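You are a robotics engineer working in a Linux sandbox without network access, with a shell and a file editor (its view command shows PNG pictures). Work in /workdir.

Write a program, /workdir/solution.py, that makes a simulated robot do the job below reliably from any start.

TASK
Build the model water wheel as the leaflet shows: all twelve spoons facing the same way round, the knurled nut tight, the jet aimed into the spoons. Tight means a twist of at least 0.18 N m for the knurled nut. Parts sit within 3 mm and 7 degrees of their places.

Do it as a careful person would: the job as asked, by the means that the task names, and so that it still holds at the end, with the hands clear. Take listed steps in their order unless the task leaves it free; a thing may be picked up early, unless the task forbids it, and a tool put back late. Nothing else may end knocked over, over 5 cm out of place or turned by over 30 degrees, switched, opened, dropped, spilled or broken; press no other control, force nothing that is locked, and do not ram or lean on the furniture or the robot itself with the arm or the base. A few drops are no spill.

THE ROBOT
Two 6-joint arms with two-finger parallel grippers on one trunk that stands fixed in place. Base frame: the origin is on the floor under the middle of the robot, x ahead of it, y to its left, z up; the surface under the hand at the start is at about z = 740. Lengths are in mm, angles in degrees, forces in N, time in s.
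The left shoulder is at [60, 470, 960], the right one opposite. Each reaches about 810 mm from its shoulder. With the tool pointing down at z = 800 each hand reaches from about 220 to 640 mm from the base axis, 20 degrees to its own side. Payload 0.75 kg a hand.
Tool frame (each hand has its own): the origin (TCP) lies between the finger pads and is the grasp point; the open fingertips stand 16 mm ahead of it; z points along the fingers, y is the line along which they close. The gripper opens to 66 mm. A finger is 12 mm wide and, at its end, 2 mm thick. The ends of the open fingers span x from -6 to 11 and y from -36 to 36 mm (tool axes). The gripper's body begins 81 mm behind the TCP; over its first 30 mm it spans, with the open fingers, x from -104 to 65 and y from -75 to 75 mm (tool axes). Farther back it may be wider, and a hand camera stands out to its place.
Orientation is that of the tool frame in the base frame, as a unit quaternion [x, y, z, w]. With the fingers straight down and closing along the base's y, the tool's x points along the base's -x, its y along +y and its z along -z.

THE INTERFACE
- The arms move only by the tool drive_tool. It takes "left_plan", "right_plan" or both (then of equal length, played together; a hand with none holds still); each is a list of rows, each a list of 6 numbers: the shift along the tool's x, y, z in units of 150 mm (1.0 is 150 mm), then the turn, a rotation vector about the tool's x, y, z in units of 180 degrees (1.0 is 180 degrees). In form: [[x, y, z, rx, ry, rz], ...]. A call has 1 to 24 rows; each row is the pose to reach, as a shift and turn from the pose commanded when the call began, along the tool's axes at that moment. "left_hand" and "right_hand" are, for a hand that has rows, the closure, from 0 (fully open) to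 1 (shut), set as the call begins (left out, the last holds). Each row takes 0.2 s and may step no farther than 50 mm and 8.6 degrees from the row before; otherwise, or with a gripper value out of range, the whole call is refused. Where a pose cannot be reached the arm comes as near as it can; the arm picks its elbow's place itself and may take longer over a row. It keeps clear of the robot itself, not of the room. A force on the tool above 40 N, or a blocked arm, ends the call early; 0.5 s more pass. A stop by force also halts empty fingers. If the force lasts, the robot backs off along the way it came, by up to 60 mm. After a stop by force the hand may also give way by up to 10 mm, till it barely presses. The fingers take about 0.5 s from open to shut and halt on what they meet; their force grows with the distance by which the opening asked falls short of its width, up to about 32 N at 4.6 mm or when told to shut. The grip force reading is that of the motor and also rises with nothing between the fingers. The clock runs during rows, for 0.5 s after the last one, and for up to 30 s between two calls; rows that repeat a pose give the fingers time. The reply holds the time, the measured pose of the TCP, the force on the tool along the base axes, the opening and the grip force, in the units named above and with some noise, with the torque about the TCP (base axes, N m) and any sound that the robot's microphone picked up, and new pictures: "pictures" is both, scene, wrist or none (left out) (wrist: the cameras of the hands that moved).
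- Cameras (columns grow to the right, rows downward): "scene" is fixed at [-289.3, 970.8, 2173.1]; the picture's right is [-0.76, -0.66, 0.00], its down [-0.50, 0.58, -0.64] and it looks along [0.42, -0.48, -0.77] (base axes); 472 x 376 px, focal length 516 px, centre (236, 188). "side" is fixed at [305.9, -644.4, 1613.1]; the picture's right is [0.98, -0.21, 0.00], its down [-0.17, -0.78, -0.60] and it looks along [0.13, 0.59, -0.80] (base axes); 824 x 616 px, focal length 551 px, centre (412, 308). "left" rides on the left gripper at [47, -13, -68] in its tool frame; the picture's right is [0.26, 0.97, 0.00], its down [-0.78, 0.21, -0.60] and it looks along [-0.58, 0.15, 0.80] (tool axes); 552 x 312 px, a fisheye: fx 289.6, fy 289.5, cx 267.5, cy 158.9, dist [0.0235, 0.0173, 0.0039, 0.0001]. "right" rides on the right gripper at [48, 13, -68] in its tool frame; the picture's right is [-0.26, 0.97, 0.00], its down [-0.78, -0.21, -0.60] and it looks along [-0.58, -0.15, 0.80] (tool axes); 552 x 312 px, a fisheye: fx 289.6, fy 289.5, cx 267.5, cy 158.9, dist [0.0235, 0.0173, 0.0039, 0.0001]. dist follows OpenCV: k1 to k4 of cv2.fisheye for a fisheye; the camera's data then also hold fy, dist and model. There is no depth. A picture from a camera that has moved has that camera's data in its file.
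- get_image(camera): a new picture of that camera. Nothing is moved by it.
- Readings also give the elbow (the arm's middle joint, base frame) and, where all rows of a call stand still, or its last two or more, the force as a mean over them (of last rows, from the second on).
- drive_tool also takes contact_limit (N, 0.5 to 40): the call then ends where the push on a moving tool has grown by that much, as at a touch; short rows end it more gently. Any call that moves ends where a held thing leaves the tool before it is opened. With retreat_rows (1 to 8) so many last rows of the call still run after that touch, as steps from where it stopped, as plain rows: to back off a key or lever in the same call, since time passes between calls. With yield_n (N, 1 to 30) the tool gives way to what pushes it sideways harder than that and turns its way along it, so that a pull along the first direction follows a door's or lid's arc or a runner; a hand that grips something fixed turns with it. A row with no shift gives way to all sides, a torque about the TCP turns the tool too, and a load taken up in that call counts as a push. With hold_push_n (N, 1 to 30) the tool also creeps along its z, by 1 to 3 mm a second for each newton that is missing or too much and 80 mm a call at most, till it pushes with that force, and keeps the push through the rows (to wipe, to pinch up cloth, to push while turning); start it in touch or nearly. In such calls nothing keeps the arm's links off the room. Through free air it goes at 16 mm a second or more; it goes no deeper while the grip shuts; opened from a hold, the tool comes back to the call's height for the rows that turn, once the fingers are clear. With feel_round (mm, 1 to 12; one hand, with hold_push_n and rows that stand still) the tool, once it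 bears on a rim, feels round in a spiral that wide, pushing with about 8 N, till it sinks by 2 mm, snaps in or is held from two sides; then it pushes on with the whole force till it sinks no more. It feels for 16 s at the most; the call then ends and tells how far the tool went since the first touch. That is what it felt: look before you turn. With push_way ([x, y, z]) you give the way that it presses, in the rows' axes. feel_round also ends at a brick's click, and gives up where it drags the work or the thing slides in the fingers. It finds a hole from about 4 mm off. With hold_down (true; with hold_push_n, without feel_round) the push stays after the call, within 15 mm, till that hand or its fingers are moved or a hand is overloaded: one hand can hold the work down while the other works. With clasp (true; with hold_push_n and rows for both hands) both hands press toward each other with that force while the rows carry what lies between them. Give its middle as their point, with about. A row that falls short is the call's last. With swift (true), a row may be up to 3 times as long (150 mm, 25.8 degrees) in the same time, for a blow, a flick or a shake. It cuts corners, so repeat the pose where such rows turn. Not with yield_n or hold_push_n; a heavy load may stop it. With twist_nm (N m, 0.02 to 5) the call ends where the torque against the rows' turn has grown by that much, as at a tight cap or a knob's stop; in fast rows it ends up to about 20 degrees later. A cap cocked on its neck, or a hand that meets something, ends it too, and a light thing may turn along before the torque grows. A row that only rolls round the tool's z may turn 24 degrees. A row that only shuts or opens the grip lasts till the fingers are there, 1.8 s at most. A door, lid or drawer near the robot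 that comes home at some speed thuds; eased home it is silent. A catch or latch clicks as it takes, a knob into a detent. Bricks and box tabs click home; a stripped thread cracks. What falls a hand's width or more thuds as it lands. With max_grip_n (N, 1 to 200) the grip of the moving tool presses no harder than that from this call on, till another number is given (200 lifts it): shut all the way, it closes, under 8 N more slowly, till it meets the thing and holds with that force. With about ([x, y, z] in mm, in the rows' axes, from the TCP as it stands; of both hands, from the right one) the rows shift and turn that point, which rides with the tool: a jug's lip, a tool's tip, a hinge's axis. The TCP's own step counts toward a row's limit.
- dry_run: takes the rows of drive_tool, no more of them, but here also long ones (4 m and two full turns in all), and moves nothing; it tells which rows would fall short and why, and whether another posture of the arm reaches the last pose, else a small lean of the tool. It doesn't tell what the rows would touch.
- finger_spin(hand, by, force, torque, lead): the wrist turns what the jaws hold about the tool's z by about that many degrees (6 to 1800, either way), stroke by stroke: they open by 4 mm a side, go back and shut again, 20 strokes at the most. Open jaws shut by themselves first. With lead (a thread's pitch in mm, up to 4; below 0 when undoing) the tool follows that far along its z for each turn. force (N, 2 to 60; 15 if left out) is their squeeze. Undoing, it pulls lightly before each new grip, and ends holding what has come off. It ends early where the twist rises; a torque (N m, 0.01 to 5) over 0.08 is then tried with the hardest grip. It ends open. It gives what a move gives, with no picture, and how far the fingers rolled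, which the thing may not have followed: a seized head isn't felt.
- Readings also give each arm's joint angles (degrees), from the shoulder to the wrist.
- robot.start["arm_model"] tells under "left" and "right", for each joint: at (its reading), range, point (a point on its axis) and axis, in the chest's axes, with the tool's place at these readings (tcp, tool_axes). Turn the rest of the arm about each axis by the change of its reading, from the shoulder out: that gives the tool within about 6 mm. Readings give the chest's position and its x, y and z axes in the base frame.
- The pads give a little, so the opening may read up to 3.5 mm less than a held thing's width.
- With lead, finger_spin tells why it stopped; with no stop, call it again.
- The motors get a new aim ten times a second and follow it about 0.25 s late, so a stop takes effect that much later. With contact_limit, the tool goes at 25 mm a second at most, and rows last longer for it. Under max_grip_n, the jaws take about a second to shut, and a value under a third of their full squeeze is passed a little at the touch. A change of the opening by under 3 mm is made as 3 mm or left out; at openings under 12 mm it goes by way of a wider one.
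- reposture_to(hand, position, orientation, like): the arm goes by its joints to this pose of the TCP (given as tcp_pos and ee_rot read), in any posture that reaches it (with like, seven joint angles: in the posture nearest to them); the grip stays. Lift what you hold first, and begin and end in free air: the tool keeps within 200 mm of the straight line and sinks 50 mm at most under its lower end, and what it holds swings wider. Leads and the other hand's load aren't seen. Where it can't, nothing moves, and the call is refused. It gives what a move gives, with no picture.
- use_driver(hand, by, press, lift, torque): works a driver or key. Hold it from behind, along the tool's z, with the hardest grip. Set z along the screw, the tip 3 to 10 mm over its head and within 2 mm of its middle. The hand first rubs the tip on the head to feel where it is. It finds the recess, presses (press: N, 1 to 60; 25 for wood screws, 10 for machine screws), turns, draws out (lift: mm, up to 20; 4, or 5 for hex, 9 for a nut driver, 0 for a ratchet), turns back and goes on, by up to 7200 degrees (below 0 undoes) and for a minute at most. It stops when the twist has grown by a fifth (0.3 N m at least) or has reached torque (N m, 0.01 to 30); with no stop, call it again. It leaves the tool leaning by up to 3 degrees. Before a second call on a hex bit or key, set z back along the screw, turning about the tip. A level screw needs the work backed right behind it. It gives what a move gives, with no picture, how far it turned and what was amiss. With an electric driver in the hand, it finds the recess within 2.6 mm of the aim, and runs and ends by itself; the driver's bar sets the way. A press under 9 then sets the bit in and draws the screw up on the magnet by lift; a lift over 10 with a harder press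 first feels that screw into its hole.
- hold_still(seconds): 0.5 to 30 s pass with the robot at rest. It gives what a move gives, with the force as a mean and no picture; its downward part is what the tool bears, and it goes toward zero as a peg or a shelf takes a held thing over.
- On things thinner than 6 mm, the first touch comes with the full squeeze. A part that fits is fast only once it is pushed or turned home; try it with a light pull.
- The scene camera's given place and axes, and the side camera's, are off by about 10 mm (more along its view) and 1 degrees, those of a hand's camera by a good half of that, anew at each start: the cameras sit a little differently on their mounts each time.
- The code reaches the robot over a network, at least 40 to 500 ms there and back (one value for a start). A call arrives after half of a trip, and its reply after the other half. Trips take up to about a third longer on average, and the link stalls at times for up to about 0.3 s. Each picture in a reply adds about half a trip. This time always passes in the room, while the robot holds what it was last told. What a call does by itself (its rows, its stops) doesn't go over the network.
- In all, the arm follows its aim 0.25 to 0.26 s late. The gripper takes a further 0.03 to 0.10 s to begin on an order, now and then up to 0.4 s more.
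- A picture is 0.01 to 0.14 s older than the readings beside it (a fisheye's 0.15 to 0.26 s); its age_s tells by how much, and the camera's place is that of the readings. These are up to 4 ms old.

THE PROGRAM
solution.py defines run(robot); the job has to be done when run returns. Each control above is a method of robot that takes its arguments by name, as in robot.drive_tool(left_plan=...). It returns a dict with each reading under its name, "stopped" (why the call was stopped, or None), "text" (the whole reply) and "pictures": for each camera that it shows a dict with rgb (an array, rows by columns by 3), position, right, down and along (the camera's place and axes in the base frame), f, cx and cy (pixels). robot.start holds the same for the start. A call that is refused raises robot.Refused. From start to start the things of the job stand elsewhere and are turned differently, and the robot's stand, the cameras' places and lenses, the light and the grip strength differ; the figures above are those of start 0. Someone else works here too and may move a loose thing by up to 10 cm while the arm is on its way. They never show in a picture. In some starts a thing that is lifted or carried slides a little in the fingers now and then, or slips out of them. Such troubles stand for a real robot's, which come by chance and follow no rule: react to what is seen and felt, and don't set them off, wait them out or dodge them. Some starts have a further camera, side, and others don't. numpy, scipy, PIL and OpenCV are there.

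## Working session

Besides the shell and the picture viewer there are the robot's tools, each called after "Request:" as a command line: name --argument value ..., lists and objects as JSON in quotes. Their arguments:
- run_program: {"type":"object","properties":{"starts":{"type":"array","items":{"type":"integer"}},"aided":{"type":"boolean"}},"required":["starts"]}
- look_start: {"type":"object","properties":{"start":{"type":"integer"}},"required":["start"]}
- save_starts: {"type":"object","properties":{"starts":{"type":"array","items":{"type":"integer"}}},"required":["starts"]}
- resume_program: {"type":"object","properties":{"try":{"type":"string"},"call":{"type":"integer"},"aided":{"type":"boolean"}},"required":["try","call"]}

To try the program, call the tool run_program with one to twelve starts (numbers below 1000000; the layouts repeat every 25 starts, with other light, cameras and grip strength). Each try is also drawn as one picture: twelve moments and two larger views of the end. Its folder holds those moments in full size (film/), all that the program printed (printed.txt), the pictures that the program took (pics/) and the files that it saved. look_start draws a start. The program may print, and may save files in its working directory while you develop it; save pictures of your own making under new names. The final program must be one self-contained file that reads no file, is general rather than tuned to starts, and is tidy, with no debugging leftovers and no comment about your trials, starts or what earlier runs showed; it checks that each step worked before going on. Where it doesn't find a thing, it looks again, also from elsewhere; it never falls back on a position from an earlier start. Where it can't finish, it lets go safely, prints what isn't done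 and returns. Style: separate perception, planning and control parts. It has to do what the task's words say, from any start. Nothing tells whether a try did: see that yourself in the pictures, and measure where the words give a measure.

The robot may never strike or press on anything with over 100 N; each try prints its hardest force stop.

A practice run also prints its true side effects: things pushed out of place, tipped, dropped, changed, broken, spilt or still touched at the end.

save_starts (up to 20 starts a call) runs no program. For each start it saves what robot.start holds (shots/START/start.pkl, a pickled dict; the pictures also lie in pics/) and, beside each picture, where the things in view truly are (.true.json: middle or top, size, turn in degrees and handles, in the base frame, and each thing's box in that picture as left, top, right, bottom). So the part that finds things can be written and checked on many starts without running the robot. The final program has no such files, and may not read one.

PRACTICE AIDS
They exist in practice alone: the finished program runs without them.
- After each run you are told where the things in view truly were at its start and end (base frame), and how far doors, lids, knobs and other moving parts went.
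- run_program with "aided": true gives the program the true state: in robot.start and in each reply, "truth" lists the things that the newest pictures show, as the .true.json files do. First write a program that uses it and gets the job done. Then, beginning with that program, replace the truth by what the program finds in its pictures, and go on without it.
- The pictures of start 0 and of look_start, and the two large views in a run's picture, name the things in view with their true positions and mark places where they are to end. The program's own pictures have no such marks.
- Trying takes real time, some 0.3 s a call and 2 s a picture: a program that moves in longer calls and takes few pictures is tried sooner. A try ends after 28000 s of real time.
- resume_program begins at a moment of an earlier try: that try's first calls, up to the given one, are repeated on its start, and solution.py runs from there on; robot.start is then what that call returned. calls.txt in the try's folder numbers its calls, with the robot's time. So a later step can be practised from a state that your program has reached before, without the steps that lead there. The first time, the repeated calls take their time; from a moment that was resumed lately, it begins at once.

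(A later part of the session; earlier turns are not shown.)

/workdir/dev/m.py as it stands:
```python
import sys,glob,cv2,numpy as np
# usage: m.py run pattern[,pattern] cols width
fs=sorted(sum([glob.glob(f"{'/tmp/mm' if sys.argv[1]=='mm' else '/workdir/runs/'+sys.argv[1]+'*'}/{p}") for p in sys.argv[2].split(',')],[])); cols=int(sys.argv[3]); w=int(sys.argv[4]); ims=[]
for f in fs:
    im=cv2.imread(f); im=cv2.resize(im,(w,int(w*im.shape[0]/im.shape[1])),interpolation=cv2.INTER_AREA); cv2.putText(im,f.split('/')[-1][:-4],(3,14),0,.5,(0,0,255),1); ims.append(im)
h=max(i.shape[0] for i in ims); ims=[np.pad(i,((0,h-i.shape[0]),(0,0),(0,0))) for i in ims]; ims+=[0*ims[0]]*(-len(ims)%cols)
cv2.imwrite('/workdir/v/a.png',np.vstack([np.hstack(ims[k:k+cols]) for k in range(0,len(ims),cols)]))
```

```bash
cd /workdir; ls runs/023_start0 | head -30; wc runs/023_start*/log.txt; head -150 runs/023_start0/log.txt | cut -c1-220
```

```text
calls.txt
ck_1.pkl
ck_10.pkl
ck_11.pkl
ck_12.pkl
ck_13.pkl
ck_14.pkl
ck_15.pkl
ck_16.pkl
ck_17.pkl
ck_18.pkl
ck_19.pkl
ck_2.pkl
ck_20.pkl
ck_21.pkl
ck_22.pkl
ck_23.pkl
ck_3.pkl
ck_4.pkl
ck_5.pkl
ck_6.pkl
ck_7.pkl
ck_8.pkl
ck_9.pkl
film
film.png
log.txt
o0047_base_stand.jpg
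o0049_loose_washer.jpg
o0051_loose_washer.jpg
   561   6451  31337 runs/023_start0/log.txt
   681   7874  38520 runs/023_start1/log.txt
   681   7558  37171 runs/023_start11/log.txt
   719   8060  39969 runs/023_start16/log.txt
   531   6159  29830 runs/023_start20/log.txt
   566   6453  31457 runs/023_start22/log.txt
   533   6090  29805 runs/023_start3/log.txt
   540   6169  30187 runs/023_start5/log.txt
   618   7087  34513 runs/023_start7/log.txt
   532   5921  29216 runs/023_start8/log.txt
  5962  67822 332005 total
0 STEP 0 find the parts 0s
43   find hub 0.97 [ 566.6 -224.   783.6] 3s
43   find cover 1.11 [ 412.5 -206.3  758.3] 2s
43   find washer 1.10 [ 408.6 -336.6  753.6] 1s
43   find nozzle 0.96 [ 575.5 -381.8  768.8] 7s
43   find pulley 0.86 [ 658.2 -356.9  757.6] 4s
43   find spoon 0.97 0.96 0.95 0.95 0.95 0.94 0.93 0.93 0.92 0.91 0.91 0.89  10s
43   find nut 1.04 [ 405.8 -441.3  747. ] 2s
43 STEP 1 set the stand within reach 298s
43 STEP 2 fit the washer 299s
43   way from_table 8.0 R:w40l30 0.7s
43   chose washer [ 408.6 -336.6  753.6]
47   base stand r 2 m 1.07 [-0.6  0.   0.7 -0.  -0.   0. ] 0.1s
49   loose washer r 2 m 1.14 [ 0.1  0.3  0.2  1.6 -1.   0.1] 0.1s
49   way from_table 7.4 R:w40l30 0.8s
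51   loose washer r 3 m 1.18 [ 0.1  0.   0.1  0.2 -0.3  0.1] 0.1s
53   reach [-0.3  0.5  0.   0.1  0.1 -0.1]
54   shut r gap 36.30 of 40
55   held washer r 1 m 1.07 [-0.7 -1.2 -0.3 -1.1  0.8 -0.1] 0.0s
55   way from_hand 1.4 R:w40l29 0.0s
57   held washer r 1 m 1.00 [ 1.   0.5  0.8  0.3 -0.5  0.1] 0.0s
57   base stand r 3 m 1.07 [ 0.1  0.  -0.  -0.1 -0.  -0. ] 0.1s
58   held washer r 1 m 1.00 [ 1.2  0.8 -0.1 -1.4  0.3  0.2] 0.0s
58   base stand r 4 m 1.07 [ 0.1  0.1 -0.1 -0.2  0.  -0. ] 0.2s
69   lower -0.7,0.4,74.2 0.1,0.2,65.5 0.3,0.5,59.8 0.1,0.8,50.0 0.1,0.9,43.0 0.2,0.6,35.2 0.1,-0.6,30.6 0.3,0.7,20.6 0.7,0.7,12.6 0.1,0.2,5.3 -0.2,-0.7,-1.1
71   sits washer r 1 m 1.03 [ 0.4  0.3 -0.9 -0.5 -0.9 -0. ] 0.0s
71 STEP 3 fit the hub 395s
71   way from_table 3.3 R:w24l30 0.0s
71   chose hub [ 566.6 -224.   783.6]
74   base stand r 2 m 1.07 [ 0.3  0.8 -0.4 -0.2  0.  -0. ] 0.1s
76   loose hub r 2 m 1.04 [-0.2 -0.1  1.2 -0.4 -0.2 -0.2] 0.1s
76   way from_table 3.3 R:w24l30 0.0s
79   loose hub r 3 m 1.00 [-0.1  0.3 -0.2  0.2  0.2  0.3] 0.1s
82   reach [ 0.2 -0.1  0.1  0.1 -0.2 -0.1]
83   shut r gap 23.00 of 23.60
84   held hub r 1 m 1.00 [ 0.   0.2 -0.5  0.1  0.2  0.3] 0.0s
84   way from_hand 1.0 R:w24l30 0.0s
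85   held hub r 1 m 0.98 [ 0.   0.2 -0.6  0.2  0.2  0.3] 0.1s
85   base stand r 3 m 1.04 [-0.   0.1  0.1 -0.1  0.1  0.1] 0.1s
86   held hub r 1 m 0.99 [ 0.   0.2 -0.6  0.1  0.2  0.3] 0.1s
86   base stand r 4 m 1.03 [ 0.1  0.  -0.  -0.2  0.2  0.1] 0.2s
96   lower -1.3,0.4,63.6 -0.7,-0.1,57.7 -0.5,0.2,50.8 -0.4,0.3,42.3 -0.9,-0.6,35.1 -0.7,-0.5,25.1 -0.6,-0.3,18.0 -0.7,-0.4,10.9 -0.6,-0.0,2.0 -0.2,0.0,-0.4
98   sits hub r 1 m 1.04 [-0.2 -0.4 -0.6  0.1  0.   2.4] 0.0s
98 STEP 4 fit spoon 1 481s
98   way from_table 2.4 L:F-x31l-15cr 0.0s
98   chose spoon [548.7 372.2 764.4]
103   base hub l 2 m 1.06 [-0.5  0.3  0.4  0.  -0.1 -0.1] 0.1s
106   loose spoon l 2 m 1.12 [-0.4 -0.6  0.7  0.3  0.7  0.5] 0.1s
106   way from_table 2.4 L:F-x31l-15cr 0.0s
109   loose spoon l 3 m 1.12 [ 0.1 -0.  -0.3 -0.   0.4  0.1] 0.1s
111   reach [-0.4 -0.3  0.   0.2 -0.  -0. ]
112   shut l gap 4.80 of 6.10
113   held spoon l 1 m 1.02 [ 0.3  0.1 -1.7  0.1  2.1  0.8] 0.0s
113   way from_hand 1.2 L:F-x31l-13cr 0.0s
115   held spoon l 1 m 0.94 [-0.   0.3 -1.6 -0.3  3.5  1.1] 0.0s
115   base hub l 3 m 1.07 [-0.1  0.1  0.  -0.  -0.  -0. ] 0.1s
116   held spoon l 1 m 0.88 [ 0.   0.5 -1.5 -0.1  1.7  0.7] 0.0s
116   base hub l 4 m 1.06 [ 0.  -0.  -0.1 -0.1 -0.  -0.1] 0.2s
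120   lower -1.1,0.6,12.9 -0.6,1.2,8.9 -0.6,-0.7,5.1 -0.7,-0.5,0.7
122   sits spoon l 1 m 0.99 [ 1.2 -0.3 -0.1 -0.1  2.4 -1.2] 0.0s
122   sits spoon l 1 m 0.92 [ 0.6 -0.3  0.   3.5 -1.5  1. ] 0.0s
122 STEP 5 fit spoon 2 546s
122   way from_table 7.2 L:E+x14l0cb > R:F-x31l-30cr 1.0s
122   chose spoon [577.6 445.4 753.7]
125   loose spoon l 2 m 1.03 [ 0.2 -0.7 -0.6 -4.8 -0.1 -2. ] 0.1s
125   way from_table 7.5 L:E+x14l0cb > R:F-x31l-30cr 1.0s
128   loose spoon l 3 m 1.03 [ 0.3 -0.  -0.2 -2.   0.7  0.4] 0.1s
132   reach [ 0.3 -1.7 -0.4  0.3  0.1 -0.2]
133   shut l gap 14.30 of 13.80
134   held spoon l 1 m 1.03 [ 0.5 -0.6 -2.5  1.5 -0.9  3.6] 0.0s
134   way from_hand 6.5 L:E+x14l4cb > R:F-x31l-30cr 0.1s
136   held spoon l 1 m 0.87 [-0.8  0.4  1.5 -0.8 -0.7 -1.3] 0.0s
138   pass_over spoon r 1 m 1.00 [ 0.6 -1.7 -0.3  2.9 -0.3  1.4] 0.0s
138   pass_over spoon r 1 m 0.72 [ 0.5 -0.4 -1.7  7.4  0.2  0.2] 0.0s
140   pass_over spoon r 2 m 1.00 [-0.1 -0.6 -0.   0.8 -0.6 -0.1] 0.0s
142   reach [-0.5  0.3  0.2  0.1 -0.1 -0.2]
143   shut r gap 5.10 of 6.10
148   held spoon r 1 m 1.01 [-0.8  0.3 -0.1 -0.4 -0.1  0.1] 0.0s
148   way from_hand 0.9 R:F-x30l-30cr 0.0s
149   held spoon r 1 m 0.94 [-0.3 -0.2 -0.8 -1.  -0.   0.3] 0.0s
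149   base hub r 1 m 1.05 [ 1.9 -0.1  0.3 -0.   0.  -1.1] 0.0s
150   held spoon r 1 m 0.95 [-0.5 -0.2 -0.8 -1.4  0.9  0.1] 0.0s
150   base hub r 2 m 1.05 [-0.5 -0.1 -0.2 -0.  -0.  -0. ] 0.1s
154   lower -0.9,-0.3,15.4 -0.0,-0.8,10.6 0.9,-0.5,3.4 -0.0,-1.7,-0.1
156   sits spoon r 1 m 1.04 [-1.3  1.8  0.6 -1.   1.3 -0.3] 0.0s
156   sits spoon r 1 m 0.77 [-1.1  1.4  0.7 -1.4 -1.  -0.9] 0.0s
156 STEP 6 fit spoon 3 644s
156   way from_table 2.7 L:F-x31l-15cr 0.0s
156   chose spoon [549.1 332.1 764.2]
162   loose spoon l 2 m 1.06 [-0.5 -0.9  0.3 -1.   0.5  0.2] 0.1s
162   way from_table 2.7 L:F-x31l-15cr 0.0s
164   loose spoon l 3 m 1.06 [ 0.3  0.2 -0.2  1.   0.1 -0. ] 0.1s
166   reach [-0.3  0.3  0.3 -0.  -0.2 -0.3]
167   shut l gap 4.80 of 6.10
168   held spoon l 1 m 1.02 [-0.3  0.  -1.4  0.1  2.1  0.7] 0.0s
168   way from_hand 1.4 L:F-x32l-13cr 0.0s
170   held spoon l 1 m 0.89 [ 0.1 -0.  -1.2 -0.4  0.9  0.6] 0.0s
170   base hub l 1 m 1.06 [-1.5 -0.1 -0.1 -0.  -0.  -0.7] 0.0s
171   held spoon l 1 m 0.98 [ 0.  -0.1 -0.3 -0.2  0.1  0.9] 0.0s
171   base hub l 2 m 1.11 [ 0.2  0.  -0.  -0.  -0.  -0.2] 0.1s
175   lower -0.0,0.8,16.0 -0.2,-0.4,9.7 0.3,0.2,3.7 -0.0,0.1,1.1
177   sits spoon l 1 m 1.00 [-0.3 -0.2 -0.5 -0.   0.6 -0.1] 0.0s
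177   sits spoon l 1 m 0.90 [-0.4 -0.1 -0.4  1.2  0.2  0.5] 0.0s
177 STEP 7 fit spoon 4 701s
177   way from_table 3.8 L:F-x31l-15cr 0.0s
177   chose spoon [549.3 252.1 764.7]
180   loose spoon l 2 m 1.08 [-0.5 -0.2 -0.   3.1 -0.1 -0.2] 0.0s
180   way from_table 4.4 L:F-x31l-15cr 0.0s
182   loose spoon l 3 m 1.06 [-0.   0.4 -0.4  3.2  0.1  0.4] 0.1s
186   reach [ 0.4 -0.   0.7  0.1  0.1  0. ]
187   shut l gap 4.80 of 6.10
188   held spoon l 1 m 1.08 [-0.1  0.1 -0.7 -0.7  3.5  1. ] 0.0s
188   way from_hand 1.6 L:F-x32l-12cr 0.0s
190   held spoon l 1 m 0.97 [-0.1 -0.  -0.8 -1.   1.4  0.7] 0.0s
190   base hub l 1 m 1.03 [-0.2  0.3 -0.  -0.  -0.   0.1] 0.0s
191   held spoon l 1 m 0.89 [ 0.  -0.  -0.8 -0.5  2.1  0.7] 0.0s
191   base hub l 2 m 1.06 [ 0.1 -0.2  0.  -0.  -0.1 -0.1] 0.1s
195   lower -0.5,-1.7,16.0 0.4,-0.3,8.6 0.0,-0.3,3.6 -0.4,0.5,1.4
197   sits spoon l 1 m 0.98 [-0.  -0.3 -1.3  0.5  2.6  0.6] 0.0s
197   sits spoon l 1 m 0.83 [-0.2 -0.1 -0.4  0.  -1.3 -0.1] 0.0s
197 STEP 8 fit spoon 5 760s
197   way from_table 7.0 L:E+x4l0cb > R:F-x31l-30cr 0.5s
197   chose spoon [495.8 424.6 754.2]
200   loose spoon l 2 m 0.99 [ 0.2 -0.7  0.1 -6.2 -0.3 -0.3] 0.1s
200   way from_table 7.2 L:E+x4l0cb > R:F-x31l-30cr 0.4s
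202   loose spoon l 3 m 1.02 [-0.3 -0.2  0.2  1.6 -0.7  0.3] 0.1s
206   reach [ 0.6 -1.7 -0.9  0.3 -0.1  0. ]
207   shut l gap 14.50 of 13.80
208   held spoon l 1 m 1.06 [ 1.  -0.   0.3 -0.6 -1.1 -3.8] 0.0s
208   way from_hand 6.5 L:E+x4l-4cb > R:F-x31l-30cr 0.1s
210   held spoon l 1 m 1.03 [ 0.6 -1.6 -1.8 -2.  -0.1 -0.8] 0.0s
212   pass_over spoon r 1 m 0.58 [-4.8  0.7  2.1 -2.5  0.1 -4.9] 0.0s
212   pass_over spoon r 1 m 0.87 [ 0.1  2.8  3.3 -3.8 -0.6 -0.2] 0.0s
212   way from_hand 6.5 L:E-x5l-1cb > R:F-x31l-30cr 0.1s
215   held spoon l 1 m 1.14 [ 0.1  0.1  0.1 -0.6 -0.   0.6] 0.0s
217   pass_over spoon r 1 m 0.69 [ 2.7  0.5  3.  -4.3  1.2  0.2] 0.0s
217   pass_over spoon r 1 m 0.82 [ 2.1  4.1  1.6 -2.  -0.9 -2.2] 0.0s
217   way from_hand 6.5 L:E+x5l-1cb > R:F-x31l-30cr 0.1s
220   held spoon l 1 m 1.01 [ 0.4  0.1 -0.2 -0.2  0.3 -1.4] 0.0s
222   pass_over spoon r 1 m 1.04 [ 0.2  1.2  5.5  3.3 -1.3 -0.7] 0.0s
222   pass_over spoon r 1 m 0.84 [-0.9  2.1  4.5  4.2 -1.2  0.1] 0.0s
224   pass_over spoon r 2 m 1.07 [ 0.2 -0.2  0.1  0.4 -0.1 -0.1] 0.0s
228   reach [-0.6  1.1  0.1 -0.3 -0.1 -0.2]
229   shut r gap 5.10 of 6.10
234   held spoon r 1 m 0.97 [-0.2 -0.1  0.1 -0.3 -0.1  0. ] 0.0s
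234   way from_hand 1.0 R:F-x31l-30cr 0.0s
236   held spoon r 1 m 0.97 [-0.1 -0.3 -0.2 -0.2  1.4  0.1] 0.0s
236   base hub r 1 m 1.02 [ 0.7  0.6  0.1 -0.1 -0.1 -0.1] 0.0s
237   held spoon r 1 m 0.92 [-0.2 -0.3 -0.2 -0.8  1.2  0.1] 0.0s
237   base hub r 2 m 1.02 [-0.1 -0.2  0.  -0.1 -0.1  0.1] 0.1s
```

```bash
cd /workdir; for s in 0 1 3 5 7 8 11 16 20 22; do echo "== $s"; grep -E "TROUBLE|FAILED|SOUND|put_down|^[0-9]+ END" runs/023_start$s/log.txt | cut -c1-130 | sed 's/TROUBLE the//' | awk '{printf "%s | ", $0} END {print ""}'; done
```

```text
== 0
280  spoon does not go into its place | 607  spoon has slid in the hand | 615  right hand cannot make out the spoon | 624  right hand cannot make out the spoon | 626   put_down | 970 END cpu 141s wall 4598s mem 335MB | 
== 1
89  hub has slid in the hand | 595 TROUBLE a spoon is not in its slot | 611  spoon is not where it was | 622  spoon is not where it was | 629  spoon is not where it was | 636  spoon is not where it was | 675  spoon is not where it was | 734  nut is not where it was | 753  nut has slid in the hand | 927  right arm was stopped: stopped in row 7 (right hand): the held thing left the tool; the commanded pose is now the  | 966  right arm was stopped: stopped in row 6 (right hand): the held thing left the tool; the commanded pose is now the  | 1065  right arm was stopped: stopped in row 15 (right hand): the force on the tool passed its limit at 43 N (the readin | 1075  right arm was stopped: stopped in row 15 (right hand): the force on the tool passed its limit at 45 N (the readin | 1085  right arm was stopped: stopped in row 15 (right hand): the force on the tool passed its limit at 45 N (the readin | 1095  right arm was stopped: stopped in row 15 (right hand): the force on the tool passed its limit at 44 N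 (the readin | 1105  right arm was stopped: stopped in row 14 (right hand): the force on the tool passed its limit at 45 N (the readin | 1115  right arm was stopped: stopped in row 15 (right hand): the force on the tool passed its limit at 44 N (the readin | 1125  right arm was stopped: stopped in row 14 (right hand): the force on the tool passed its limit at 42 N (the readin | 1135  right arm was stopped: stopped in row 14 (right hand): the force on the tool passed its limit at 40 N (the readin | 1145  right arm was stopped: stopped in row 14 (right hand): the force on the tool passed its limit at 40 N (the readin | 1155 FAILED fit the nozzle | 1157 END cpu 267s wall 6697s mem 334MB | 
== 3
47  stand is not where it was | 151  spoon does not go into its place | 164  spoon does not go into its place | 281  spoon does not go into its place | 385 TROUBLE something is in the way of the right hand | 480  spoon lies otherwise than it seemed | 516   put_down | 530  spoon has to be taken anew | 902 END cpu 163s wall 4286s mem 340MB | 
== 5
113  left arm was stopped: stopped in row 9 (left hand): the held thing left the tool; the commanded pose is now the me | 216  left arm was stopped: stopped in row 14 (left hand): the held thing left the tool; the commanded pose is now the m | 441  left hand did not get hold | 495  spoon has slid in the hand | 509  spoon has slid in the hand | 555  spoon is not where it was | 640  spoon has slid in the hand | 917 END cpu 168s wall 5564s mem 340MB | 
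== 7
457  spoon does not go into its place | 467  spoon does not go into its place | 477  spoon does not go into its place | 477   put_down | 542  spoon does not go into its place | 552  spoon does not go into its place | 562  spoon does not go into its place | 562   put_down | 588  right arm was stopped: stopped in row 6 (right hand): the held thing left the tool; the commanded pose is now the  | 633  spoon has slid in the hand | 659  spoon does not go into its place | 659   put_down | 676 FAILED fit spoon 11 | 933  right arm was stopped: stopped in row 7 (right hand): the held thing left the tool; the commanded pose is now the  | 993  right arm was stopped: stopped in row 4 (right hand): the held thing left the tool; the commanded pose is now the  | 1002  hub is not where it was | 1020 TROUBLE something is in the way of the left hand | 1031 TROUBLE something is in the way of the left hand | 1042 TROUBLE something is in the way of the left hand | 1048  left arm finds no free way | 1057 TROUBLE something is in the way of the left hand | 1219  nozzle does not go into its place | 1232 END cpu 163s wall 7052s mem 342MB | 
== 8
99  hub is not in its place | 293  spoon does not go into its place | 296  hub is not where it was | 310  hub is not where it was | 317   put_down | 359  spoon is not in its place | 378  spoon does not go into its place | 380   put_down | 394  spoon has to be taken anew | 397  spoon is not where it was | 458  spoon does not go into its place | 468  spoon does not go into its place | 510  spoon does not go into its place | 510   put_down | 527  spoon is not where it was | 563  spoon does not go into its place | 573  spoon does not go into its place | 573   put_down | 622  spoon does not go into its place | 632  spoon does not go into its place | 642  spoon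 does not go into its place | 642   put_down | 656 SOUND thud | 690 FAILED fit spoon 7 | 690   put_down | 987 END cpu 122s wall 4467s mem 330MB | 
== 11
330  spoon has slid in the hand | 342  right hand cannot make out the spoon | 351  right hand cannot make out the spoon | 353   put_down | 378  left hand did not get hold | 544 TROUBLE something is in the way of the left hand | 576 TROUBLE something is in the way of the left hand | 596  left arm finds no free way | 596   put_down | 672  spoon does not go into its place | 682  spoon does not go into its place | 692  spoon does not go into its place | 692   put_down | 728  spoon is not where it was | 1043  right arm was stopped: stopped in row 4 (right hand): the held thing left the tool; the commanded pose is now the | 1061 TROUBLE something is in the way of the left hand | 1169  hands cannot get at the nozzle | 1172  hands cannot get at the nozzle | 1175  hands cannot get at the nozzle | 1178  hands cannot get at the nozzle | 1181  hands cannot get at the nozzle | 1184  hands cannot get at the nozzle | 1187  hands cannot get at the nozzle | 1190  hands cannot get at the nozzle | 1193  hands cannot get at the nozzle | 1196 FAILED fit the nozzle | 1198 END cpu 223s wall 6487s mem 328MB | 
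== 16
228  spoon has slid in the hand | 237  spoon has slid in the hand | 256  spoon has slid in the hand | 256   put_down | 282  spoon has slid in the hand | 320  spoon has slid in the hand | 389  spoon does not go into its place | 402  spoon is not in its place | 426  spoon is not where it was | 445  spoon has slid in the hand | 485   put_down | 498  spoon has to be taken anew | 520  right hand cannot make out the spoon | 527  right hand cannot make out the spoon | 527   put_down | 661  spoon does not go into its place | 671  spoon does not go into its place | 681  spoon does not go into its place | 681   put_down | 709  spoon has slid in the hand | 733  spoon does not go into its place | 743  spoon does not go into its place | 743   put_down | 763  spoon lies otherwise than it seemed | 792  hub is not where it was | 812  spoon does not go into its place | 812   put_down | 840 FAILED fit spoon 9 | 840   put_down | 1137  left arm cannot reach that | 1207  left arm cannot reach that | 1220  nozzle does not go into its place | 1220   put_down | 1242  nozzle is not where it was | 1257  left hand did not get hold | 1266  nozzle is not where it was | 1272  hands cannot get at the nozzle | 1275  hands cannot get at the nozzle | 1278  hands cannot get at the nozzle | 1281 FAILED fit the nozzle | 1282 END cpu 196s wall 5639s mem 327MB | 
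== 20
298  spoon is not where it was | 427  right hand cannot make out the spoon | 434  right hand cannot make out the spoon | 441  right hand cannot make out the spoon | 441   put_down | 897 END cpu 142s wall 4714s mem 344MB | 
== 22
76  washer has slid in the hand | 256  spoon has slid in the hand | 452  spoon is not where it was | 536 TROUBLE something is in the way of the left hand | 548 TROUBLE something is in the way of the left hand | 560 TROUBLE something is in the way of the left hand | 571 TROUBLE something is in the way of the left hand | 583 TROUBLE something is in the way of the left hand | 907  nozzle has slid in the hand | 938 END cpu 128s wall 4591s mem 341MB | 
```

```bash
cd /workdir; for s in 0 3 5 20 22; do ls runs/023_start$s/film | tail -3; done; python3 -c "
import cv2
im=cv2.imread('runs/023_start0/film.png'); print(im.shape)"
```

```text
09_1609s.png
10_2096s.png
11_2570s.png
09_1574s.png
10_2037s.png
11_2482s.png
09_1901s.png
10_2337s.png
11_2754s.png
09_1707s.png
10_2103s.png
11_2485s.png
09_1858s.png
10_2287s.png
11_2720s.png
(1000, 1280, 3)
```

View /workdir/runs/023_start0/film.png

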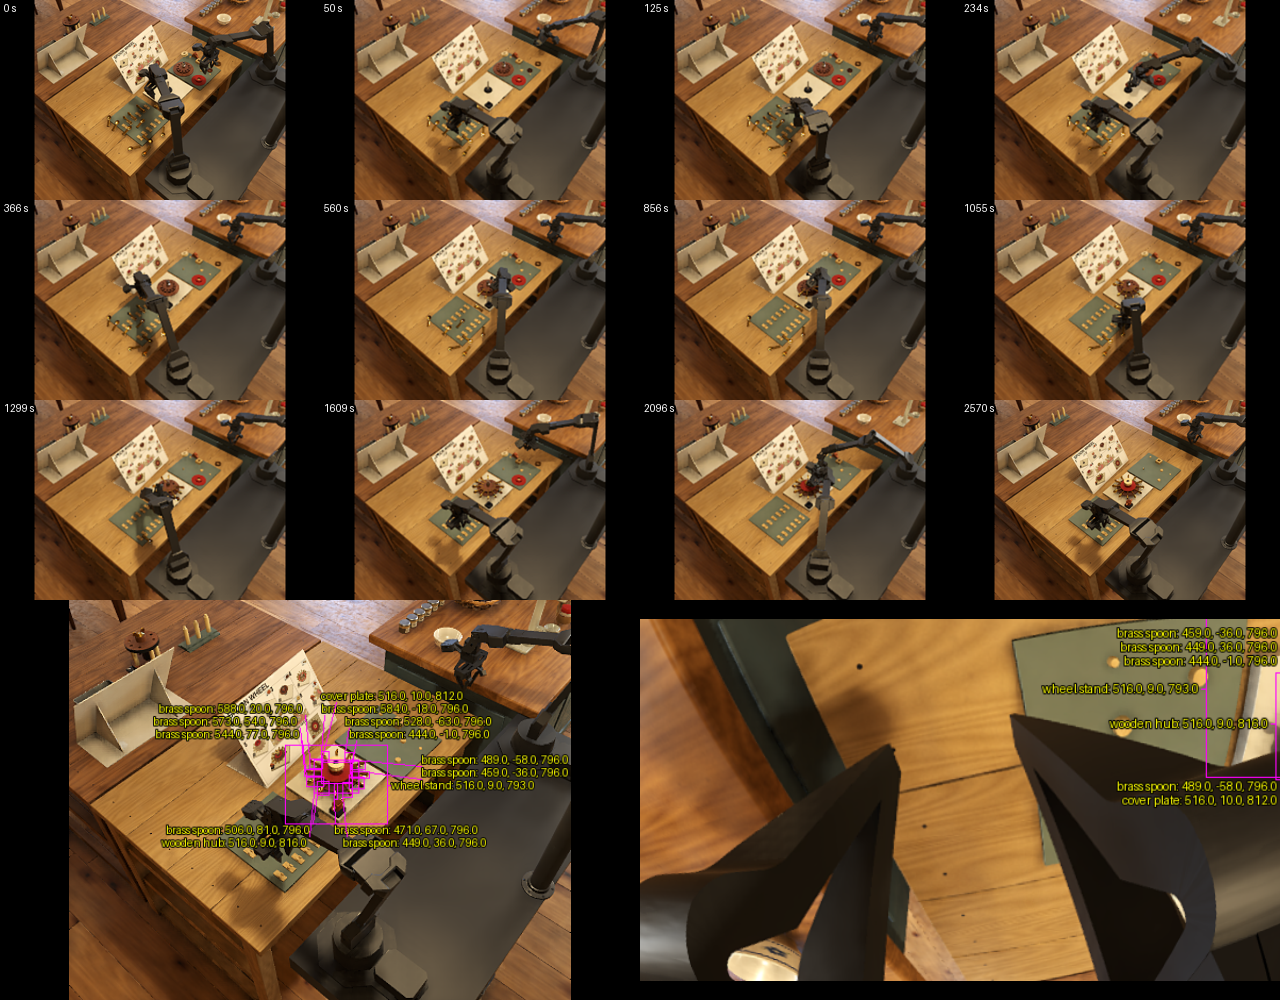

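```bash
cd /workdir; for s in 0 3 5 20 22; do echo "== $s"; awk '/STEP 19/,/STEP 20/' runs/023_start$s/log.txt | grep "nut gap" | tail -4 | cut -c1-200; done
```

```text
== 0
861   nut gap 1.61 twists 5 -1 8 -13 -2 -11 -3 -0 -1 -6 -9 13
871   nut gap 0.70 twists 14 -1 5 -2 2 -4 3 -3 15 -12 19 -36
881   nut gap 0.64 twists -18 -1 31 -27 8 -14 23 -11 14 -12 4 -5
887   nut gap 0.67 twists -8 1 37 -25 27 -27
== 3
830   nut gap 0.05 twists -3 4 -1 -2 -3 -4 4 10 1 -4 3 -7
840   nut gap -0.30 twists -5 -5 1 -11 3 1 11 3 7 1 16 -5
850   nut gap -0.19 twists 35 -19 -10 18 37 -35 1 1 24 -13 32 -27
854   nut gap -0.08 twists 37 -35
== 5
838   nut gap 0.27 twists 0 10 1 8 2 -3 9 -10 5 -4 -2 -4
848   nut gap 0.33 twists -4 -10 -1 1 -1 -6 7 -13 -1 5 23 -31
858   nut gap 0.15 twists 13 -16 3 -11 6 -7 6 -1 -6 -6 26 -25
862   nut gap 0.25 twists 33 -34
== 20
784   nut gap 0.01 twists 2 -3 2 -9 8 -6 12 -6 -0 7 25 -31
794   nut gap 0.09 twists -8 -2 29 -28 -0 2 34 -28 8 -4 16 -15
804   nut gap 0.11 twists 10 -4 35 -34 -5 13 27 -36 -19 1 20 -30
813   nut gap 0.13 twists -3 -12 25 -21 -5 2 26 -18 32 -25 19 -34
== 22
819   nut gap 0.22 twists 3 1 -3 -2 3 -13 4 -1 1 -8 3 -18
829   nut gap 0.18 twists 1 -5 33 -31 18 -10 -2 -2 19 -24 2 2
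839   nut gap 0.26 twists 31 -24 20 -13 8 -9 3 -2 10 -22 3 4
848   nut gap 0.74 twists 32 -30 12 -21 35 -38 6 -0 32 -33 30 -21
```

```bash
cd /workdir; cat > dev/lg.sh <<'E'
#!/bin/bash
# usage: lg.sh run start from to
awk -v a=$3 -v b=$4 '$1>=a && $1<=b' /workdir/runs/$1_start$2/log.txt | sed -E 's/ [0-9.]+s$//; s/  +/ /g; s/\[ /[/' | cut -c1-${5:-170}
E
chmod +x dev/lg.sh; dev/lg.sh 023 7 425 480
```

```text
425 loose spoon l 2 m 1.02 [-0.8 -0.2 -1.3 0.3 -0.9 0.9]
425 way from_table NONE
425 way from_table 10.6 L:E+x4l-15cb~-15/1.4 > R:F-x31l-15cr
427 loose spoon l 3 m 1.03 [0. -0. 0. 0.6 0. -0.1]
431 reach [-0.9 0.7 1.8 -0.1 -0.3 0. ]
432 shut l gap 14.80 of 13.80
433 held spoon l 1 m 0.86 [-0.5 -0.4 0.8 3.1 1.2 -3.5]
433 way from_hand 6.1 L:E+x4l-18cb > R:F-x31l-15cr
436 held spoon l 1 m 0.78 [0.1 0.5 -0.3 2.9 1. -2.5]
438 pass_over spoon r 1 m 0.98 [1.1 -1.1 1.1 -0.1 0.7 1.5]
438 pass_over spoon r 1 m 0.79 [-0. -2.5 -0.8 -1.4 -0.4 -6.6]
440 pass_over spoon r 2 m 0.98 [0.4 0. -0.2 -0.6 0.8 0.1]
443 reach [0.1 0.3 0.2 0. -0. 0.1]
444 shut r gap 5.00 of 6.10
449 held spoon r 1 m 1.03 [1.1 0.9 -1.3 -1.5 0.6 -0.1]
449 way from_hand 1.2 R:F-x32l-14cr
450 held spoon r 1 m 0.90 [0.8 0.5 0.5 -1.5 3.9 -0.4]
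450 base hub r 3 m 0.96 [-0.2 0.1 0.3 0.1 -0. 0. ]
451 held spoon r 1 m 0.87 [0.8 0.5 0.2 -1.3 3.6 -0.3]
451 base hub r 4 m 0.95 [0. -0. 0. 0. -0.1 -0.1]
456 lower -3.8,1.0,22.4 -2.5,0.6,17.6 o-2.8,-1.0,17.3 o-2.5,-1.4,17.2 o-2.3,-0.2,17.1
457 TROUBLE the spoon does not go into its place
459 held spoon r 1 m 0.82 [0.7 0.5 -1.1 -1.6 3.3 -0.2]
459 way from_hand 1.2 R:F-x32l-12cr
460 held spoon r 1 m 0.79 [0.7 0.5 -0.1 -1.4 4.8 -0.3]
460 base hub r 1 m 0.69 [-0.2 -0.3 -0.4 -0. -0. -0.8]
461 held spoon r 1 m 0.78 [0.6 0.3 -0.3 -1.1 4.7 -0.2]
461 base hub r 2 m 0.73 [0.1 -0.1 -0.4 -0. -0.1 -0.2]
466 lower 0.4,-1.1,17.0 -1.1,-1.6,16.8 o-2.8,-1.7,17.1 o-2.2,-1.2,16.9 o-2.2,-0.7,16.9
467 TROUBLE the spoon does not go into its place
469 held spoon r 1 m 0.84 [0.4 0.2 -2.1 -0.3 4.2 -0.2]
469 way from_hand 1.2 R:F-x32l-11cr
470 held spoon r 1 m 0.82 [0.5 0.3 -1.1 -0.8 6.1 -0.2]
470 base hub r 1 m 0.75 [-0. 0.3 -0.1 -0. -0. 0. ]
471 held spoon r 1 m 0.83 [0.3 0.1 -2.1 -0.2 4.5 -0.3]
471 base hub r 2 m 0.69 [-0. -0.1 0.4 0. -0. 0. ]
476 lower -0.7,1.5,14.9 -1.1,0.4,14.6 o-1.9,-0.8,15.2 o-1.2,-0.1,15.2 o-2.2,0.2,15.0
477 TROUBLE the spoon does not go into its place
477 put_down
```

```bash
cd /workdir; ls runs/023_start7/o04[45]*; python3 dev/m.py 023_start7 'o0447*,o0448*,o0449*,o045*' 2 800
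```

```text
runs/023_start7/o0440_pass_over_spoon.jpg
runs/023_start7/o0449_held_spoon.jpg
runs/023_start7/o0450_base_hub.jpg
runs/023_start7/o0450_held_spoon.jpg
runs/023_start7/o0451_base_hub.jpg
runs/023_start7/o0451_held_spoon.jpg
runs/023_start7/o0459_held_spoon.jpg
```

View /workdir/v/a.png

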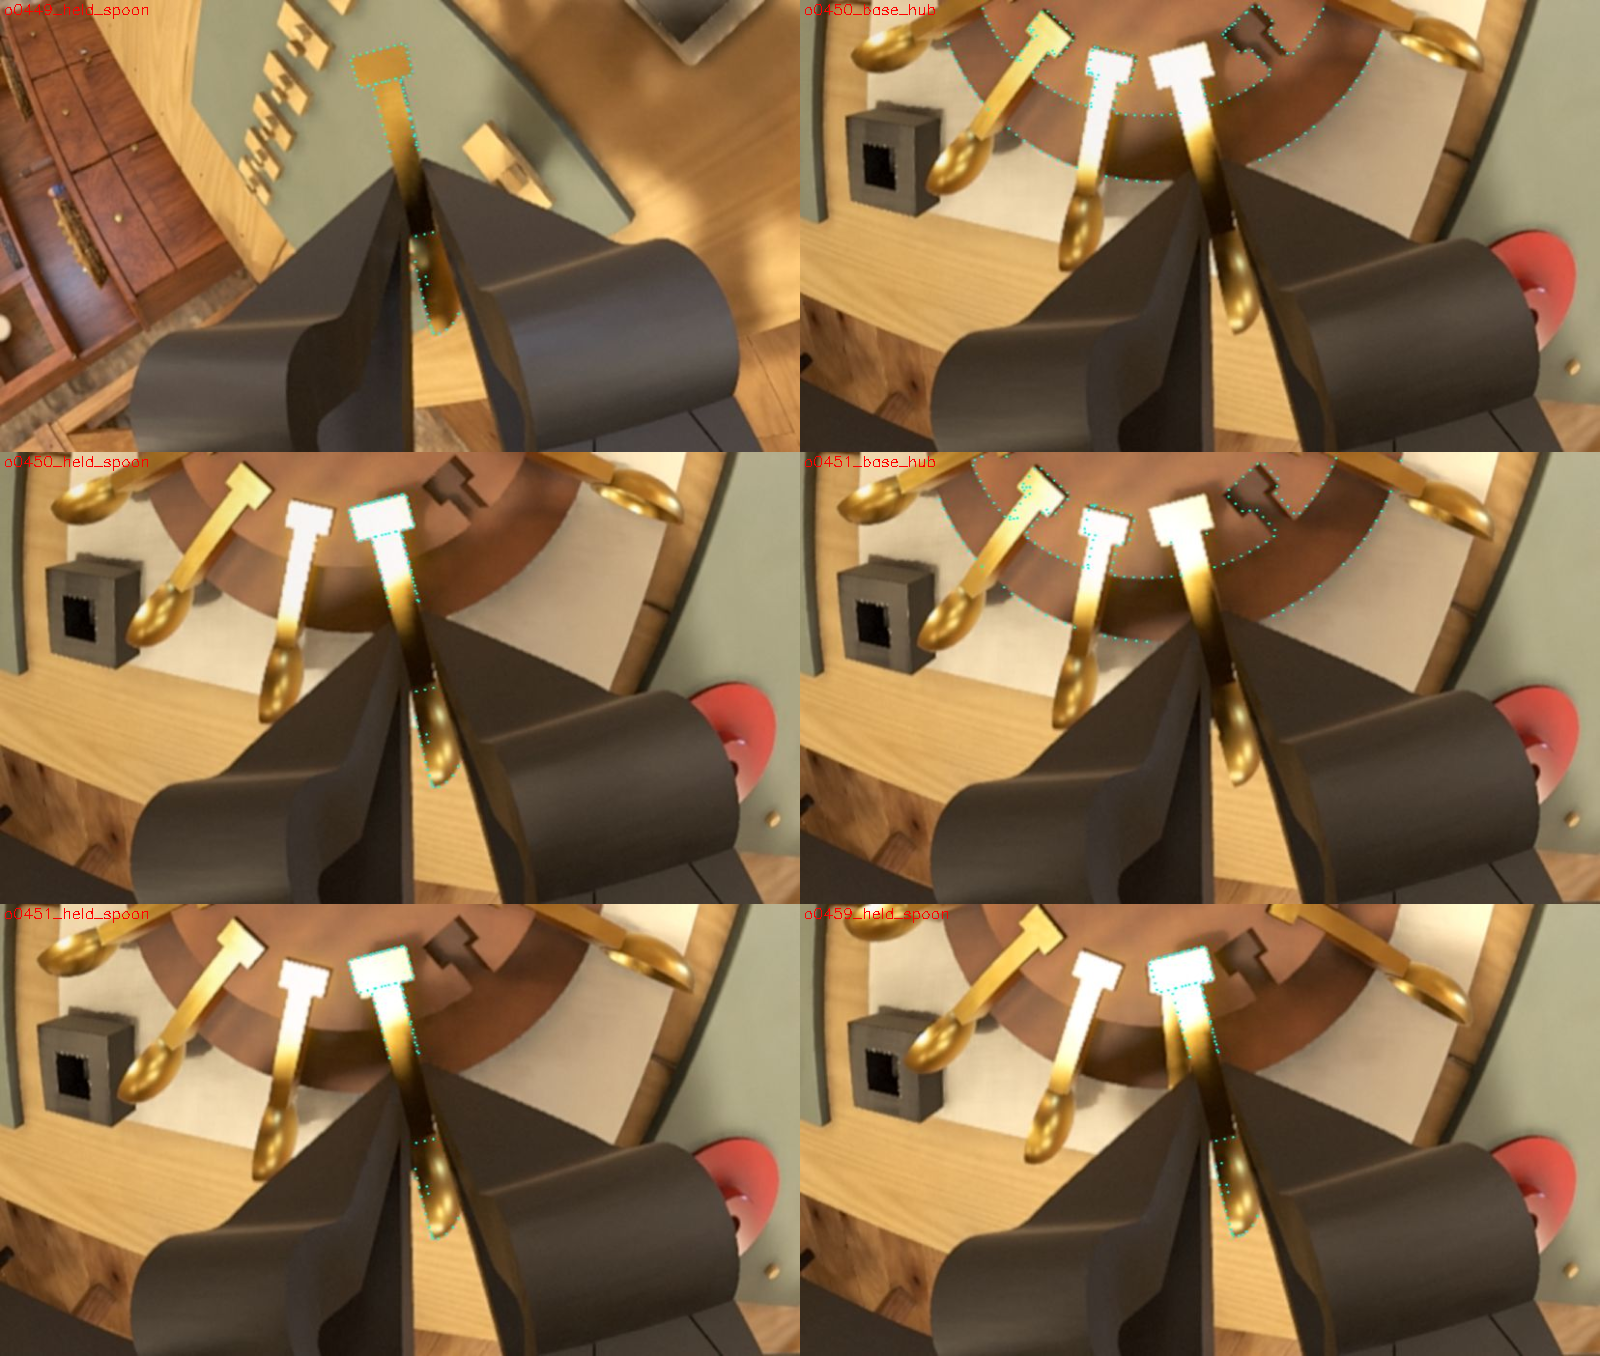

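```bash
cd /workdir; dev/lg.sh 023 7 330 425 | grep -E "STEP|base|turn|sits|lower|shut"; echo; dev/lg.sh 023 8 85 112; echo ...;  dev/lg.sh 023 8 270 400 | grep -E "STEP|base|turn|sits|lower|TROU|put|find"
```

```text
331 lower -0.2,0.2,15.2 -0.4,-0.1,9.0 -0.0,0.0,3.0 -0.7,0.0,0.3
333 sits spoon l 1 m 0.97 [1. -0.5 -0.2 0.2 1.1 -0.5]
333 sits spoon l 1 m 0.97 [0.9 -0.5 -0.1 0. -1. 0.2]
333 STEP 12 fit spoon 9
342 shut l gap 14.60 of 13.80
353 shut r gap 5.00 of 6.10
360 base hub r 1 m 1.03 [0. -0. 0. 0. -0. -0.4]
361 base hub r 2 m 1.00 [-0.1 0.4 -0.2 0. 0. 0.1]
365 lower -1.0,0.7,16.1 0.6,1.4,9.1 0.7,0.3,2.9 0.5,0.3,-0.0
367 sits spoon r 1 m 1.05 [-0.6 -0. -0.4 0.3 1.5 -0. ]
367 sits spoon r 1 m 0.87 [-0.8 -0.3 0.1 0. -0.9 -0.7]
367 STEP 13 fit spoon 10
379 shut l gap 14.00 of 13.80
390 shut r gap 5.00 of 6.10
396 base hub r 1 m 0.95 [-0.4 0.2 0.1 0. 0. 0.6]
397 base hub r 2 m 1.02 [-0. 0.2 -0.1 -0. 0.1 0.1]
404 lower -0.5,0.2,15.2 -0.3,0.5,9.9 -0.3,0.3,4.3 -0.4,-0.2,2.9 o-0.9,-0.6,2.6 o-1.0,-0.1,2.1 o-1.0,-0.2,1.4
406 sits spoon r 1 m 0.99 [0.7 0.7 -0.3 -0.3 1.4 0.1]
406 sits spoon r 1 m 0.82 [0.4 0.8 0.9 0. -0.1 0.7]
406 STEP 14 fit spoon 11
406 turn_wheel -150
409 base hub r 2 m 0.85 [0.7 0.2 -0.9 -0.1 0.1 -0.9]
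414 shut r gap 21.80 of 23.60
421 base hub r 2 m 0.87 [0.2 -0.4 0.4 -0.2 0.2 1. ]

94 lower 0.7,0.2,64.8 0.3,0.6,59.4 0.1,0.8,50.9 0.2,0.7,45.3 0.1,0.4,35.8 0.3,0.5,29.4 0.1,0.3,20.7 0.2,0.5,13.8 0.1,0.6,5.3 0.4,-1.0,0.3
96 sits hub r 1 m 1.03 [0.8 0.6 0.6 -0.1 0. 8.4]
99 base stand r 2 m 1.13 [0.9 0.4 0.3 -0.1 0.1 0.1]
99 sits hub r 2 m 1.04 [0.1 -0. 0.2 -0.1 -0.1 8.4]
99 loose hub r 2 m 1.04 [0.1 -0. 0.2 -0.1 -0.1 8.4]
99 TROUBLE the hub is not in its place
99 way from_table 2.2 R:w24l15
99 chose hub [417.5 -86.4 816.4]
101 base stand r 2 m 1.12 [-0.3 0.2 -0.5 0.1 0.1 -0.1]
103 loose hub r 2 m 1.09 [0.1 0.5 -0.6 0. 0. 0.2]
103 way from_table 2.3 R:w24l15
106 loose hub r 3 m 1.03 [0.1 -0.3 0.5 0. 0.3 0.1]
110 reach [0.1 -0.1 0.6 -0. 0.1 -0.3]
111 shut r gap 23.20 of 23.60
112 held hub r 1 m 0.98 [0.1 -0.2 -0.7 0.1 -0.6 -0.3]
112 way from_hand 0.3 R:w24l14
...
273 base hub l 2 m 0.90 [0.9 -0.1 -0.2 -0.3 0.2 -5.3]
286 base hub l 3 m 1.00 [-0.1 0.1 0.3 -0.2 0.1 -0.1]
287 base hub l 4 m 0.99 [0.1 0.1 -0.1 -0.2 0. -0.1]
292 lower -0.8,3.0,19.3 -2.2,0.9,17.1 o-2.0,0.7,15.5 o-2.6,-0.4,15.1 o-1.7,0.1,14.7
293 TROUBLE the spoon does not go into its place
296 base hub l 1 m 0.70 [0.2 -0.3 0.2 0. 0. 0.5]
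296 TROUBLE the hub is not where it was
310 base hub l 1 m 0.70 [1. 0.5 0.1 -0. 0. 0.8]
310 TROUBLE the hub is not where it was
317 put_down
345 base hub l 1 m 0.72 [-0.7 -1.7 0. -0.1 -0. -4.1]
346 base hub l 2 m 0.84 [1.2 1.1 -0.2 -0. -0.1 -2.3]
354 lower -0.4,0.9,15.8 -0.3,1.1,14.2 o-1.6,1.2,14.2 o-1.5,0.4,11.9 -0.6,0.3,5.9 -0.5,0.9,2.2 o-1.0,1.3,2.2 o0.3,0.7,-0.1
356 sits spoon l 1 m 0.87 [1.9 -2.9 0.7 5.4 -0. -1.7]
356 sits spoon l 1 m 0.78 [-1.1 -1.1 0.5 2.4 -0.8 0.3]
359 base hub l 2 m 0.90 [0.5 1. -0.2 -0.4 0.2 2.3]
359 sits spoon l 2 m 0.93 [1.2 0.6 -0.3 -0.4 14. -3.2]
359 sits spoon l 2 m 0.73 [0.6 0.8 2.1 0.3 -6.2 2.9]
359 TROUBLE the spoon is not in its place
370 base hub l 1 m 0.91 [-0.2 -0.3 1.2 0. 0.1 0.5]
371 base hub l 2 m 0.86 [0.3 0.4 -0.1 -0. -0. -0.1]
377 lower -0.7,1.6,20.9 1.6,1.3,8.7 0.1,1.2,7.0 o0.7,0.2,7.4 o-0.0,0.2,7.6 o-2.2,1.9,12.3
378 TROUBLE the spoon does not go into its place
380 put_down
394 TROUBLE the spoon has to be taken anew
397 TROUBLE the spoon is not where it was
400 find spoon 0.92 [546.8 418.7 745.2]
```

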